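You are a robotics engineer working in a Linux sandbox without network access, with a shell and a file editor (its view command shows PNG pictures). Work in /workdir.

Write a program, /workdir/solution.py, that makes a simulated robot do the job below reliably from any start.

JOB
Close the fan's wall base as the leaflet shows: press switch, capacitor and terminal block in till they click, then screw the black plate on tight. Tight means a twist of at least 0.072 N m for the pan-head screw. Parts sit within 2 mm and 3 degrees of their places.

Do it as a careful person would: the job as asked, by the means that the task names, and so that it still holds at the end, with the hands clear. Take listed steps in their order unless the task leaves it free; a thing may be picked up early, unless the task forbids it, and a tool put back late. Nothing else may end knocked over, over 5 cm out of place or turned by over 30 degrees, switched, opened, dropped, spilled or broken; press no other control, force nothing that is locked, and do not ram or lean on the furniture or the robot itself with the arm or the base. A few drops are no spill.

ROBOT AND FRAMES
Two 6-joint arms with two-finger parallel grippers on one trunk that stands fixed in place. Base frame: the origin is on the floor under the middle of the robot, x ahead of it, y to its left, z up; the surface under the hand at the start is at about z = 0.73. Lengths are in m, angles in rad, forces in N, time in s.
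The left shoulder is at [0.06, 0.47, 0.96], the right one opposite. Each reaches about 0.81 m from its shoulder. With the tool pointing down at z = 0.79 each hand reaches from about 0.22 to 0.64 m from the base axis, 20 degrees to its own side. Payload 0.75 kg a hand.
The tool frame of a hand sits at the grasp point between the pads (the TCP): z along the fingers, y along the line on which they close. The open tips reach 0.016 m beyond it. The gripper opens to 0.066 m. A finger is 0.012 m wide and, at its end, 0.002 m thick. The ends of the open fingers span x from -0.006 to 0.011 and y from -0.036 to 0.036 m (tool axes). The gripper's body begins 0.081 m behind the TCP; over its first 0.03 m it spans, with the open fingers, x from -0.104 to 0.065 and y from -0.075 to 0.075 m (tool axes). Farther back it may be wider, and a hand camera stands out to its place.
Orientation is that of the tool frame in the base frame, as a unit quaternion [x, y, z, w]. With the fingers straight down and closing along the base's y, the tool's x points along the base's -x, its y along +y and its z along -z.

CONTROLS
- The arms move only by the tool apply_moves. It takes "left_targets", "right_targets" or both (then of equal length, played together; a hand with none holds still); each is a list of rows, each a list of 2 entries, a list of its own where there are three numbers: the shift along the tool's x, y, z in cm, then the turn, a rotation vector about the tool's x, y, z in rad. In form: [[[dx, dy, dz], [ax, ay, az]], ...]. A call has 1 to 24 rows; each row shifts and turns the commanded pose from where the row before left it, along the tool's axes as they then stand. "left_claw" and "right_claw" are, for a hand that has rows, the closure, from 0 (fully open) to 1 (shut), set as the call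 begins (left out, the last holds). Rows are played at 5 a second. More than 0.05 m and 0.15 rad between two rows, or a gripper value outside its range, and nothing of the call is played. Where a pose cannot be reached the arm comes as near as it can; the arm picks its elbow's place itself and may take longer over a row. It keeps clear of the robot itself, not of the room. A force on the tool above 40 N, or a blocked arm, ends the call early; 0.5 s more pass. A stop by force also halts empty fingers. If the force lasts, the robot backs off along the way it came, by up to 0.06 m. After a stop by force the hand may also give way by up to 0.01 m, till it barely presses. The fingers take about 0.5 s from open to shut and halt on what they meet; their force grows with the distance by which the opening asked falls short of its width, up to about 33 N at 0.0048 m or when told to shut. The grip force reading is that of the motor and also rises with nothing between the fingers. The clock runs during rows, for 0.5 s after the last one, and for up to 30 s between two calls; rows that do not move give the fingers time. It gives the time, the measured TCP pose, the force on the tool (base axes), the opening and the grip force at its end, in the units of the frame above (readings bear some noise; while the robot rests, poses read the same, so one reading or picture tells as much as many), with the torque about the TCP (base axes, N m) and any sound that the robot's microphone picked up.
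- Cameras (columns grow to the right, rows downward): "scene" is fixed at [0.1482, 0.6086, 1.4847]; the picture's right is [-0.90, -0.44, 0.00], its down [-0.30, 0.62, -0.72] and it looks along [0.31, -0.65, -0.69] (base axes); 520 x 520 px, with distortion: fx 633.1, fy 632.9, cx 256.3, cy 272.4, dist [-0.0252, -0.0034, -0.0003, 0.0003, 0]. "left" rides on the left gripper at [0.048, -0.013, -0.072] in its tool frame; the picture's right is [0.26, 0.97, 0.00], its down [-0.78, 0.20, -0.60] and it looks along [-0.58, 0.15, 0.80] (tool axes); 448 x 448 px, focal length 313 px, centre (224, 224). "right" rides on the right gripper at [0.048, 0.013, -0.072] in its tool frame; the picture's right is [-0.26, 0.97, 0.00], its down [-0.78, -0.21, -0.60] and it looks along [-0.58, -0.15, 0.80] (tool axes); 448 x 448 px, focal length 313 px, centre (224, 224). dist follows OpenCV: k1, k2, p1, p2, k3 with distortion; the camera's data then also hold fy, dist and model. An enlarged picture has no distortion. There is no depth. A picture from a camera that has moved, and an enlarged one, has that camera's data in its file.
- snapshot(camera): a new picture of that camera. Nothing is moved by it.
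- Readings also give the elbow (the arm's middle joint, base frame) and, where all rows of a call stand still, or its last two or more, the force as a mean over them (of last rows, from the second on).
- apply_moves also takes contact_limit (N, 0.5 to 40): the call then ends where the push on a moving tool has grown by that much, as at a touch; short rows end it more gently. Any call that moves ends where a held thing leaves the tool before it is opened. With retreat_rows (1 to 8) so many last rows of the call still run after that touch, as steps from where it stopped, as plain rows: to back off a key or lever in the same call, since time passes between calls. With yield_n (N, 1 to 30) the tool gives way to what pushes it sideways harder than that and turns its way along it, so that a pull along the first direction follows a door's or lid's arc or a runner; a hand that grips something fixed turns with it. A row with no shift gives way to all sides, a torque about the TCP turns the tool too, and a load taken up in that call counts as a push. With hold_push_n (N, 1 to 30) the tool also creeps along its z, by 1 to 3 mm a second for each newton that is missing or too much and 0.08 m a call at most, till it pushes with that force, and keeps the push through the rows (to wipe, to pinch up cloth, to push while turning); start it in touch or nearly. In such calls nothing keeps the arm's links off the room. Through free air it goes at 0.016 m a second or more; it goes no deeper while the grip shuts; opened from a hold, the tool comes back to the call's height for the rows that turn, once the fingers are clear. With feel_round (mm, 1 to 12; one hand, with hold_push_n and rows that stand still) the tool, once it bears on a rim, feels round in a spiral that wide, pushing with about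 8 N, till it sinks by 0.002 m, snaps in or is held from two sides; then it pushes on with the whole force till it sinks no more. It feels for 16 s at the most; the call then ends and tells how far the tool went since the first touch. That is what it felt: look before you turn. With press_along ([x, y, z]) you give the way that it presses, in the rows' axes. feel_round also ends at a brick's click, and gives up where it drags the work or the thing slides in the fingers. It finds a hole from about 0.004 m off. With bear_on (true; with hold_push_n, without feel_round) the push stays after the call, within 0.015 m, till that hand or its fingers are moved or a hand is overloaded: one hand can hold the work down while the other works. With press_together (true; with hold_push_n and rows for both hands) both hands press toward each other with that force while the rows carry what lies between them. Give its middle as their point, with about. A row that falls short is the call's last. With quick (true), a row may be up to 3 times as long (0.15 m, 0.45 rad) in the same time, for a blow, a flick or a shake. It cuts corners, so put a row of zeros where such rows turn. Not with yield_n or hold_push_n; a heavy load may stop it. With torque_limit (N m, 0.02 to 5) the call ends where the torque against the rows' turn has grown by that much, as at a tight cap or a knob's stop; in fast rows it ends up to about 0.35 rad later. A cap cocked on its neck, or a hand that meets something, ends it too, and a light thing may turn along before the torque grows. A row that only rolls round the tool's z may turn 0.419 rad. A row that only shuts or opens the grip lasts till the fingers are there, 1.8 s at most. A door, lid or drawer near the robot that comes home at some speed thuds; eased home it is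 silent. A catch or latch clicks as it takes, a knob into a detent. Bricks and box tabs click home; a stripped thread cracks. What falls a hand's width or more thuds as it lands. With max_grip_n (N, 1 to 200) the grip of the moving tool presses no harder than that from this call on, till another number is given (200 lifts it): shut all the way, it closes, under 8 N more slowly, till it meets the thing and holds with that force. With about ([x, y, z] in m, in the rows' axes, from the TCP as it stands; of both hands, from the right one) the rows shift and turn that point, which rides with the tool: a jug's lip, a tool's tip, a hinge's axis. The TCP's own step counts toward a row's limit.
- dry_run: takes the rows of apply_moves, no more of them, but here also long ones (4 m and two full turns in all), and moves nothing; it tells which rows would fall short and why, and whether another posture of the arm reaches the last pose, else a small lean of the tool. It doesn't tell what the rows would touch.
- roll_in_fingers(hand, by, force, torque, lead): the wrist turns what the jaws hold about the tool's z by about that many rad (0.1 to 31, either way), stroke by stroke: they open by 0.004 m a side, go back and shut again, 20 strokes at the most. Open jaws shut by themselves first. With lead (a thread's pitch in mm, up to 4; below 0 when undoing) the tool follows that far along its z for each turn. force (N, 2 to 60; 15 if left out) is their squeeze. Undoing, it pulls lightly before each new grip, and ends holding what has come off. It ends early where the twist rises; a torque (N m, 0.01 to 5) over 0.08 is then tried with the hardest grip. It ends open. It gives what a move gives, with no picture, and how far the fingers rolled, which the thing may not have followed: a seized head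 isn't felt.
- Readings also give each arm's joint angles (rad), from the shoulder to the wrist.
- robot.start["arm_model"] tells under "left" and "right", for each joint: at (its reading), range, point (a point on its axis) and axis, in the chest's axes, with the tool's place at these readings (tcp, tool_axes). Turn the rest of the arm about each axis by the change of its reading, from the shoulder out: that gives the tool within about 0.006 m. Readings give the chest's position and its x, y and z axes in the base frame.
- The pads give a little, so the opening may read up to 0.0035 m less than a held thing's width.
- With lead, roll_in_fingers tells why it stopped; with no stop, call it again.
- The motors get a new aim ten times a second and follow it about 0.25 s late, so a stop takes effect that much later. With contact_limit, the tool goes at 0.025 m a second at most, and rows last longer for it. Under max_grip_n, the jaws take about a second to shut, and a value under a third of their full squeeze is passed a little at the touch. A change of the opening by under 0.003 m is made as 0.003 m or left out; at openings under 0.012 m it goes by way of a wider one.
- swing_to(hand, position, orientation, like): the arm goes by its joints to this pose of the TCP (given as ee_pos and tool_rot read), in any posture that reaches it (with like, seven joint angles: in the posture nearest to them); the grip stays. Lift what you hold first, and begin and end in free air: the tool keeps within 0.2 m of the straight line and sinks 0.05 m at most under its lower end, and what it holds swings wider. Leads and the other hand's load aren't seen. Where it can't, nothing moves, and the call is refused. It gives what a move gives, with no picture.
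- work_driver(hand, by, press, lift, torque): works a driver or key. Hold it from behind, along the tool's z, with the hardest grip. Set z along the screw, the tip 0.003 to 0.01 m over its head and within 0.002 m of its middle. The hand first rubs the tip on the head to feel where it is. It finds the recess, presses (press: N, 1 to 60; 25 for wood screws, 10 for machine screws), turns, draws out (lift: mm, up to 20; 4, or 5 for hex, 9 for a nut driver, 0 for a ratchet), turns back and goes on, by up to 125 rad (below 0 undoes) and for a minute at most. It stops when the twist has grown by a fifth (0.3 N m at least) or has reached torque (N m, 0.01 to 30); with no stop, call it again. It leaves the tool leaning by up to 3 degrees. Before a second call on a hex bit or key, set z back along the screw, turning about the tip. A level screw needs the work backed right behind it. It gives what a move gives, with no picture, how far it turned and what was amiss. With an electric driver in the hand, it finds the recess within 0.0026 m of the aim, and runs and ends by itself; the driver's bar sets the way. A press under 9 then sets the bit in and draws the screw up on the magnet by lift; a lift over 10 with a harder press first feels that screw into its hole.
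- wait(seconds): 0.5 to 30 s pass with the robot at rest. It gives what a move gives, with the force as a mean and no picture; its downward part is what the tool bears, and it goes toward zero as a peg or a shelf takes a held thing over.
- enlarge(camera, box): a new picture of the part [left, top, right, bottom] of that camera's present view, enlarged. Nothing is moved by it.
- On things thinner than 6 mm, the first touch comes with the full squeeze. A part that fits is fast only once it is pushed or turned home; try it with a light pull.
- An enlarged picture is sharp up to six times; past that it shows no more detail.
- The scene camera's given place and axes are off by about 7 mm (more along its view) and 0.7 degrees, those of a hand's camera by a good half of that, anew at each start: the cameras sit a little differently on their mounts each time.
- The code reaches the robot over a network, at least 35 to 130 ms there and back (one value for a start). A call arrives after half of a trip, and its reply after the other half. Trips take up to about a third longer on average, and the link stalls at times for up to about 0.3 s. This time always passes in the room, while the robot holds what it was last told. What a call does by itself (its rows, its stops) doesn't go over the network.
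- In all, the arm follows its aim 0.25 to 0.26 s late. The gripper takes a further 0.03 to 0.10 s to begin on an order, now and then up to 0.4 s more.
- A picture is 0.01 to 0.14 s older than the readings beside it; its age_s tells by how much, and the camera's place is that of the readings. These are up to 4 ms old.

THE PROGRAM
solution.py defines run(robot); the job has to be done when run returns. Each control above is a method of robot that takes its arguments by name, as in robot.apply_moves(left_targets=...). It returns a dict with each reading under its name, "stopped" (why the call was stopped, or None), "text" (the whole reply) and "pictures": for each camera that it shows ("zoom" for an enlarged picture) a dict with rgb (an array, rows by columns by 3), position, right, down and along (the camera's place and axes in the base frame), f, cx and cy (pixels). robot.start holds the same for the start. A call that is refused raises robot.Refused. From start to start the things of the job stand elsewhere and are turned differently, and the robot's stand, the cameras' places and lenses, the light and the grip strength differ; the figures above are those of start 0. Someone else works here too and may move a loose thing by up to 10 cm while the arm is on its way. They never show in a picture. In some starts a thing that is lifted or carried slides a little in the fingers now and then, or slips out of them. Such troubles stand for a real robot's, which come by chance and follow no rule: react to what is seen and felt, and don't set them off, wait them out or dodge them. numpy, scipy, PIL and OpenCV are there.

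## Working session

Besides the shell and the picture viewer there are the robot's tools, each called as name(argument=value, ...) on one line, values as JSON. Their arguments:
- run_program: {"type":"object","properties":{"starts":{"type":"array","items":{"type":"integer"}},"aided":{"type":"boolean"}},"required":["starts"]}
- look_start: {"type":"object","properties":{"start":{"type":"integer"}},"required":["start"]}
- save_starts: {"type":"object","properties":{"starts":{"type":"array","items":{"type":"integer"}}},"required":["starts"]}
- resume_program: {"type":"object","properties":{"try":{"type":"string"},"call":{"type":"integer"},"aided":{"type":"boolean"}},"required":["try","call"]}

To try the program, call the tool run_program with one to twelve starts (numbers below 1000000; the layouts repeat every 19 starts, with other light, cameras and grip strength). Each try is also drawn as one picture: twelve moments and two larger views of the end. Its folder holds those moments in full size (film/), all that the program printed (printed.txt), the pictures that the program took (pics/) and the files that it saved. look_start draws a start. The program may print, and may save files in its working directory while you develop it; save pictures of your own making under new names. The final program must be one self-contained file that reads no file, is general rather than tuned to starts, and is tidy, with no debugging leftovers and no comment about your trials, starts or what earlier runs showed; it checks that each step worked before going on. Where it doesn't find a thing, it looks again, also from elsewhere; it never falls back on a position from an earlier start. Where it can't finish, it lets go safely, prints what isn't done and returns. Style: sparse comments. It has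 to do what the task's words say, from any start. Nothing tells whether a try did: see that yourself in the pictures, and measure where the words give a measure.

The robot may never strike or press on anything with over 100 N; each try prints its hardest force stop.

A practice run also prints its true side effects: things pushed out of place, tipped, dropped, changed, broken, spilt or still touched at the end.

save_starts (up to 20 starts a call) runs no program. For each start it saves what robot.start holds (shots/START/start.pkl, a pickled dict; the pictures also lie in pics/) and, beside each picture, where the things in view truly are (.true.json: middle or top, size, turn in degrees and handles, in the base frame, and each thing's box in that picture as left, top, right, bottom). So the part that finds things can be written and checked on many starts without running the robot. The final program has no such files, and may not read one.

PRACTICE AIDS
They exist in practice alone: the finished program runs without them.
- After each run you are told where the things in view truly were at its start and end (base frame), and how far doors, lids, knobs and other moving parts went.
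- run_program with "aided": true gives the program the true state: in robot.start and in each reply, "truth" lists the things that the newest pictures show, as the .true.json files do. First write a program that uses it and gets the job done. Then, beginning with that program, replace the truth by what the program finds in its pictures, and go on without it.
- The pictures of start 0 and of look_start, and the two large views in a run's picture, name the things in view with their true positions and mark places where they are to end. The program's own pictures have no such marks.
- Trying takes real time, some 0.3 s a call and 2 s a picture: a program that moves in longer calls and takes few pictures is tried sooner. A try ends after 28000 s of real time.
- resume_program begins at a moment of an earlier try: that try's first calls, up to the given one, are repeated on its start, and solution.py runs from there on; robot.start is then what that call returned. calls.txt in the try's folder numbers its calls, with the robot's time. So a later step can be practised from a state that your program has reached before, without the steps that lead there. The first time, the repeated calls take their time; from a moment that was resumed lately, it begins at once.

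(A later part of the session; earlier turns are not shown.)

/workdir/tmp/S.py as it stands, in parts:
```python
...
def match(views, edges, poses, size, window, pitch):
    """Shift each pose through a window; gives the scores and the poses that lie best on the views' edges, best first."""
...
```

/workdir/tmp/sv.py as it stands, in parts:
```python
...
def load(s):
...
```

```bash
cd /workdir; cat runs/058_start1/printed.txt | tail -20
```

```text
(no output)
```

```bash
cd /workdir; cat > tmp/tw.py <<'E'
import re,sys,glob,numpy as np
np.set_printoptions(precision=3,suppress=True,linewidth=200)
allm=[]
for f in sorted(sum([glob.glob('/workdir/runs/%s_*/out.txt'%r) for r in sys.argv[1:]],[])):
    last=None; rows=[]; yaws=[]
    for l in open(f,errors='ignore'):
        m=re.match(r'stroke .* stalls (\d+) \[.*?\] \[(.*?)\] \[(.*)\]',l)
        if m:
            last=m
            y=re.match(r'\((.*?), (.*?),',m.group(3))
            if y and int(m.group(1))>0: yaws.append(float(y.group(2)))
        if l.startswith('=== DONE') and 'fastening' in l and last:
            t=np.array(last.group(2).split(),float); rows.append((t.mean(),len(t),(yaws[0]-yaws[-1]+180)%360-180 if yaws else np.nan)); last=None; yaws=[]
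    if rows: print(f[14:-8].ljust(12),'mean %.3f'%np.mean([r[0] for r in rows]),' '.join('%.3f/%d/%+.0f'%r for r in rows)); allm+=rows
a=np.array(allm); print(np.percentile(a[:,0],(0,5,25,50,75,100)), a[:,0].std(), np.corrcoef(a[:,0],np.nan_to_num(a[:,2]/a[:,1]))[0,1])
E
python tmp/tw.py 057 058; python - <<'E'
import pickle
for s in range(19):
    d=pickle.load(open(f'/workdir/shots/{s}/start.pkl','rb'))
    if s==0: print([k for k in d if k not in('pictures',)]); 
    import re
    print(s, re.findall(r'up to about \S+ N[^.]*',d.get('text','')), end='; ')
E
```

```text
058_start1   mean 0.096 0.080/5/+9 0.104/5/+7 0.106/5/+11 0.092/5/+7
058_start10  mean 0.101 0.074/5/+7 0.122/5/+8 0.090/5/+8 0.116/5/+7
058_start11  mean 0.090 0.072/5/+9 0.088/5/+8 0.098/5/+7 0.104/5/+7
058_start13  mean 0.096 0.078/5/+6 0.108/5/+6 0.082/5/+6 0.117/4/+7
058_start14  mean 0.089 0.098/5/+8 0.090/6/+22 0.098/5/+7 0.070/5/+7
058_start16  mean 0.100 0.103/4/+5 0.107/6/+19 0.103/4/+5 0.090/5/+6
058_start17  mean 0.082 0.068/5/+7 0.078/5/+6 0.072/5/+8 0.110/5/+6
058_start18  mean 0.062 0.062/6/+7
058_start3   mean 0.075 0.060/5/+5 0.074/5/+7 0.084/5/+8 0.080/6/+22
058_start6   mean 0.092 0.098/4/+6 0.112/5/+15 0.088/5/+7 0.070/5/+8
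058_start7   mean 0.091 0.112/5/+7 0.066/5/+19 0.114/5/+8 0.072/5/+6
[0.06  0.066 0.074 0.09  0.104 0.122] 0.017000256614689627 0.024460453139668034
['stopped', 'text', 'time', 'left_ee_pos', 'left_tool_rot', 'left_contact_force', 'left_ft_torque', 'left_finger_gap', 'left_gripper_force', 'left_joint angles', 'left_elbow', 'right_ee_pos', 'right_tool_rot', 'right_contact_force', 'right_ft_torque', 'right_finger_gap', 'right_gripper_force', 'right_joint angles', 'right_elbow', 'chest position', 'chest axes', 'arm_model']
0 []; 1 []; 2 []; 3 []; 4 []; 5 []; 6 []; 7 []; 8 []; 9 []; 10 []; 11 []; 12 []; 13 []; 14 []; 15 []; 16 []; 17 []; 18 []; 
```

```bash
cd /workdir; cat > solution.py <<'E'
import numpy as np
def run(robot):
    S=[[0,0,0],[0,0,0]]
    for name,f in (("row1",lambda: robot.apply_moves(left_targets=[S])),("row8",lambda: robot.apply_moves(left_targets=[S]*8)),("wait2",lambda: robot.wait(seconds=2)),("wait.5",lambda: robot.wait(seconds=.5))):
        R=[f() for _ in range(14)]
        print(name,np.std([r["left_ft_torque"] for r in R],0).round(3),np.std([r["left_contact_force"] for r in R],0).round(3),np.mean([r["left_ft_torque"] for r in R],0).round(3))
    print(R[-1]["text"])
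    for rest in (0,6):
      for way in (1,-1):
        R=[robot.apply_moves(left_targets=[[[0,0,0],[0,0,.05*way]]]*3+[S]*rest) for _ in range(12)]
        print("roll",rest,way,[r["left_ft_torque"][2] for r in R])
    print(R[-1]["text"])
    r=robot.apply_moves(left_targets=[S]*8,left_claw=1.0); print(r["left_gripper_force"],r["left_finger_gap"])
E
```

```text
(no output)
```

run_program(starts=[0], aided=true)

```text
start 0: the program ran to its end; ended at 179 s after 105 calls; force stops 0; side effects: none; picture: runs/059_start0/film.png
truly, at the start (base frame, m): black hanger plate middle [0.481, -0.304, 0.748], turned 176.0 degrees; rotary switch block middle [0.593, 0.128, 0.756], turned -18.0 degrees; plug-in capacitor middle [0.463, 0.116, 0.746], turned -152.0 degrees; terminal block middle [0.591, 0.313, 0.747], turned -136.0 degrees; pan-head screw middle [0.542, 0.237, 0.743], turned -41.0 degrees; pan-head screw middle [0.523, 0.325, 0.743], turned -135.0 degrees; pan-head screw middle [0.412, 0.254, 0.733], turned -167.0 degrees; pan-head screw middle [0.6, 0.2, 0.743], turned 2.0 degrees; open base housing middle [0.513, -0.054, 0.769], turned -90.0 degrees; cradle board middle [0.513, -0.058, 0.749], turned -90.0 degrees; green screwdriver middle [0.451, 0.247, 0.754], turned -90.0 degrees; wall base leaflet middle [0.746, -0.083, 0.863], turned -91.0 degrees
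truly, at the end (base frame, m): black hanger plate middle [0.481, -0.304, 0.748], turned 176.0 degrees; rotary switch block middle [0.593, 0.128, 0.756], turned -18.0 degrees; plug-in capacitor middle [0.463, 0.116, 0.746], turned -152.0 degrees; terminal block middle [0.591, 0.313, 0.747], turned -136.0 degrees; pan-head screw middle [0.542, 0.237, 0.743], turned -41.0 degrees; pan-head screw middle [0.523, 0.325, 0.743], turned -135.0 degrees; pan-head screw middle [0.412, 0.254, 0.733], turned -167.0 degrees; pan-head screw middle [0.6, 0.2, 0.743], turned 2.0 degrees; open base housing middle [0.513, -0.054, 0.769], turned -90.0 degrees; cradle board middle [0.513, -0.058, 0.749], turned -90.0 degrees; green screwdriver middle [0.451, 0.247, 0.754], turned -90.0 degrees; wall base leaflet middle [0.746, -0.083, 0.863], turned -91.0 degrees
row1 [0.025 0.013 0.025] [0.508 0.704 0.548] [-0.077  0.023 -0.049]
row8 [0.014 0.02  0.017] [0.468 0.51  0.387] [-0.038  0.024 -0.025]
wait2 [0.016 0.022 0.015] [0.464 0.671 0.362] [-0.011  0.016 -0.026]
wait.5 [0.02 0.02 0.03] [0.439 0.569 0.467] [-0.001  0.009 -0.016]
time: 91.6
left_ee_pos: [0.3064, 0.178, 1.0916]
left_tool_rot: [0.001, 1.0, 0.009, -0.005]
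left_contact_force: [-0.2, 0.0, -0.5]
left_mean force: [0.08, -0.14, -0.02]
left_ft_torque: [0.0, -0.01, -0.03]
left_finger_gap: 0.0661
left_gripper_force: 0.1
left_joint angles: [0.871, 0.098, 0.0, 1.344, -0.003, 1.721, 0.867]
left_elbow: [0.1169, 0.4021, 1.2529]
right_ee_pos: [0.3288, -0.1257, 0.9909]
right_tool_rot: [-0.003, 1.0, -0.01, -0.009]
right_contact_force: [-0.4, -0.4, -0.3]
right_mean force: [0.05, -0.22, 0.03]
right_ft_torque: [0.0, 0.01, -0.01]
right_finger_gap: 0.0661
right_gripper_force: 0.0
right_joint angles: [0.908, 0.297, 0.0, 1.405, 0.003, 1.466, 0.901]
right_elbow: [0.149, -0.356, 1.2299]
chest position: [-0.0001, -0.0, 0.9599]
chest axes: [[1.0, 0.0, 0.0], [0.0, 1.0, 0.0], [0.0, 0.0, 1.0]]
roll 0 1 [0.1, 0.1, 0.1, 0.11, 0.11, 0.1, 0.1, 0.1, 0.11, 0.1, 0.1, 0.12]
roll 0 -1 [-0.11, -0.07, -0.13, -0.09, -0.1, -0.12, -0.11, -0.15, -0.13, -0.12, -0.11, -0.12]
roll 6 1 [0.09, 0.13, 0.09, 0.12, 0.08, 0.14, 0.13, 0.12, 0.07, 0.11, 0.14, 0.15]
roll 6 -1 [-0.11, -0.09, -0.08, -0.09, -0.13, -0.09, -0.15, -0.1, -0.11, -0.14, -0.13, -0.11]
time: 176.9
left_ee_pos: [0.3069, 0.1771, 1.0917]
left_tool_rot: [0.006, 1.0, 0.005, -0.004]
left_contact_force: [2.8, -3.5, 3.0]
left_mean force: [3.31, -3.22, 2.85]
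left_ft_torque: [0.04, 0.09, -0.11]
left_finger_gap: 0.0661
left_gripper_force: 0.0
left_joint angles: [0.871, 0.098, 0.0, 1.344, 0.0, 1.716, 0.859]
left_elbow: [0.1169, 0.4021, 1.2529]
right_ee_pos: [0.3288, -0.1257, 0.9908]
right_tool_rot: [-0.003, 1.0, -0.01, -0.009]
right_contact_force: [0.1, 1.3, -0.1]
right_mean force: [0.14, -0.12, 0.04]
right_ft_torque: [0.03, 0.0, 0.03]
right_finger_gap: 0.0661
right_gripper_force: 0.1
right_joint angles: [0.908, 0.297, 0.0, 1.405, 0.003, 1.466, 0.901]
right_elbow: [0.149, -0.356, 1.2299]
left joints allow a turn about the tool's z of: [3.84, -2.094]
chest position: [-0.0001, -0.0, 0.9599]
chest axes: [[1.0, 0.0, 0.0], [0.0, 1.0, 0.0], [0.0, 0.0, 1.0]]
25.4 0.0
```

```bash
cd /workdir; cat > tmp/tw2.py <<'E'
import re,sys,glob,numpy as np
np.set_printoptions(precision=3,suppress=True,linewidth=200)
R=[];sid=0
for f in sorted(sum([glob.glob('/workdir/runs/%s_*/out.txt'%r) for r in sys.argv[1:]],[])):
    n=0; grip=None; side=None
    for l in open(f,errors='ignore'):
        if l.startswith('floor'): sid+=1; n=0; side=l.split()[1]
        m=re.match(r'   grip (\S+) \[(.*?)\]',l)
        if m: grip=float(m.group(1)),*np.array(m.group(2).split(),float)
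        m=re.match(r'stroke .* stalls (\d+) \[.*?\] \[(.*?)\] \[(.*)\]',l)
        if m:
            t=np.array(m.group(2).split(),float)
            if len(t)>n: R.append((sid,side=='left',t[-1],grip[0],np.hypot(grip[1],grip[2]),grip[3],len(t))); n=len(t)
R=np.array(R,float); print(len(R))
mean=np.array([R[R[:,0]==s].mean(0) for s in R[:,0]]); D=R-mean
print('within sd',D[:,2].std(),'left',R[R[:,1]==1,2].mean(),'right',R[R[:,1]==0,2].mean())
for name,k,edges in (('gap',3,(0,7,7.35,7.55,7.75,9)),('off',4,(0,.7,1.2,1.7,2.3,9)),('z',5,(-2,.5,1,1.5,2,9)),('n',6,(0,1.5,2.5,3.5,4.5,20))):
    print(name,[('%.1f'%b,int(m.sum()),'%.3f'%R[m,2].mean(),'%.3f'%D[m,2].mean()) for a,b in zip(edges,edges[1:]) for m in [(R[:,k]>a)&(R[:,k]<=b)] if m.any()])
E
python tmp/tw2.py 057 058; ls runs | grep "^04[6-9]"; grep -a "" runs/049_*/out.txt | head -70 | cut -c1-220
```

```text
205
within sd 0.015827833875905195 left 0.08792452830188681 right 0.09232323232323233
gap [('7.0', 3, '0.087', '-0.013'), ('7.3', 68, '0.092', '-0.000'), ('7.5', 90, '0.088', '0.001'), ('7.8', 33, '0.090', '0.000'), ('9.0', 11, '0.101', '0.000')]
off [('0.7', 14, '0.088', '-0.006'), ('1.2', 30, '0.087', '-0.001'), ('1.7', 52, '0.090', '0.002'), ('2.3', 46, '0.088', '-0.003'), ('9.0', 63, '0.093', '0.001')]
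z [('0.5', 3, '0.103', '-0.011'), ('1.0', 30, '0.089', '0.003'), ('1.5', 109, '0.090', '-0.000'), ('2.0', 45, '0.090', '0.001'), ('9.0', 18, '0.090', '-0.002')]
n [('1.5', 41, '0.091', '0.001'), ('2.5', 41, '0.091', '0.001'), ('3.5', 41, '0.092', '0.001'), ('4.5', 41, '0.088', '-0.003'), ('20.0', 41, '0.089', '0.000')]
046_start4
047_start4
048_start4
049_start4
head [ 0.03 -0.04 -0.21] share 1.00
settle 0 off 0.2
before [(0.787, 48.0, 0)] ask 6.5 gap 7.6 force 22.5 [-2.   0.3  1.2] torque 0.174 [20 21 18 22 18 20 17 11 11 19]
head [-0.2  -0.09  0.12] share 1.00
settle 1 off 0.6
before [(0.787, 31.0, 0)] ask 6.5 gap 7.6 force 22.7 [-2.6  1.1  1.2] torque 0.174 [ 7 12 25 23 24 18 13 19 12 11]
head [0.13 0.24 0.24] share 0.98
settle 6 off 0.3
before [(0.787, 30.0, 0)] ask 6.5 gap 7.7 force 22.0 [-0.4 -0.4  1.1] torque 0.188 [16 22 22 21 23 20 13 17 17 14]
head [ 0.06  0.07 -0.11] share 1.00
settle 4 off 0.6
before [(0.787, 28.0, 0)] ask 6.5 gap 7.7 force 22.1 [-1.3 -0.2  1.3] torque 0.179 [16 12 20 24 22 23 19 15 15 11]
head [ 0.1  -0.73 -0.09] share 1.00
settle 4 off 0.5
before [(0.787, 27.0, 0)] ask 5 gap 7.9 force 14.9 [-2.   0.7  1.4] torque 0.140 [18 10 10 11 15 21 12 18 18 11]
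head [ 0.13 -0.03  0.02] share 1.00
settle 2 off 0.5
before [(0.787, 27.0, 0)] ask 5 gap 7.7 force 23.1 [-2.9  1.2  1.3] torque 0.190 [14 16 23 25 22 25 18 16 16 10]
head [-0.13 -0.08  0.04] share 1.00
settle 2 off 0.6
before [(0.787, 26.0, 0)] ask 5 gap 7.7 force 24.1 [-1.8  1.3  1.4] torque 0.196 [17 20 18 22 24 23 21 21 17 10]
head [-0.29  0.75 -0.08] share 1.00
settle 4 off 0.6
before [(0.787, 25.0, 0)] ask 5 gap 7.7 force 24.4 [-1.6  0.3  1.2] torque 0.191 [16 17 14 21 26 25 22 24 14  9]
head [ 0.57 -0.24  0.18] share 1.00
settle 4 off 0.7
before [(0.787, 24.0, 0)] ask 0 gap 7.3 force 33.0 [-1.2 -0.4  1.2] torque 0.211 [14 21 13 23 27 25 23 22 17 19]
head [-0.26 -0.55 -0.3 ] share 1.00
settle 3 off 0.3
before [(0.787, 22.0, 0)] ask 0 gap 7.3 force 32.9 [-1.7  0.5  1.3] torque 0.204 [21 15 17 20 24 23 25 25 22 13]
head [0.11 0.04 0.23] share 1.00
settle 3 off 0.1
before [(0.787, 20.0, 0)] ask 0 gap 7.4 force 32.9 [-1.8  0.5  1.6] torque 0.217 [20 18 18 14 25 26 26 24 22 22]
head [ 0.09 -0.12 -0.03] share 1.00
settle 2 off 0.6
before [(0.787, 18.0, 0)] ask 0 gap 7.4 force 32.9 [-2.4  1.1  1.6] torque 0.210 [22 23 18 19 13 32 25 21 28 10]
head [-0.18  0.1   0.01] share 1.00
settle 6 off 0.2
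before [(0.787, 16.0, 0)] ask 0 gap 7.4 force 32.9 [-0.2 -0.4  1.1] torque 0.164 [18 15 14 16 20 18 16 19 18 12]
head [ 0.06 -0.01  0.07] share 1.00
settle 4 off 0.2
before [(0.787, 15.0, 0)] ask 0 gap 7.4 force 32.9 [-0.8 -0.   1.5] torque 0.201 [18 21 17 22 19 18 24 24 18 18]
head [ 0.06 -0.06  0.12] share 1.00
settle 3 off 0.4
before [(0.787, 13.0, 0)] ask 0 gap 7.4 force 33.0 [-0.8 -0.2  1.4] torque 0.173 [17 13  8 14 20 18 23 23 24 13]
head [-0.13  0.12 -0.27] share 1.00
settle 3 off 0.3
before [(0.787, 11.0, 0)] ask 0 gap 7.4 force 33.0 [-0.9 -0.   1.4] torque 0.173 [24 18 15 10 15 19 22 20 17 20]
head [-0.2  -0.05 -0.19] share 0.98
settle 3 off 0.4
before [(0.787, 10.0, 0)] ask 15 gap 15.4 force 0.1 [-2.2 -0.8  1.2] torque 0.089 [ 7 11  8  5  5  9 15  9  9  9]
head [0.17 0.02 0.06] share 1.00
settle 3 off 0.3
before [(0.787, 10.0, 0)]
checkpoint tight call 298 time 1845.4
end 298 1845.4
```

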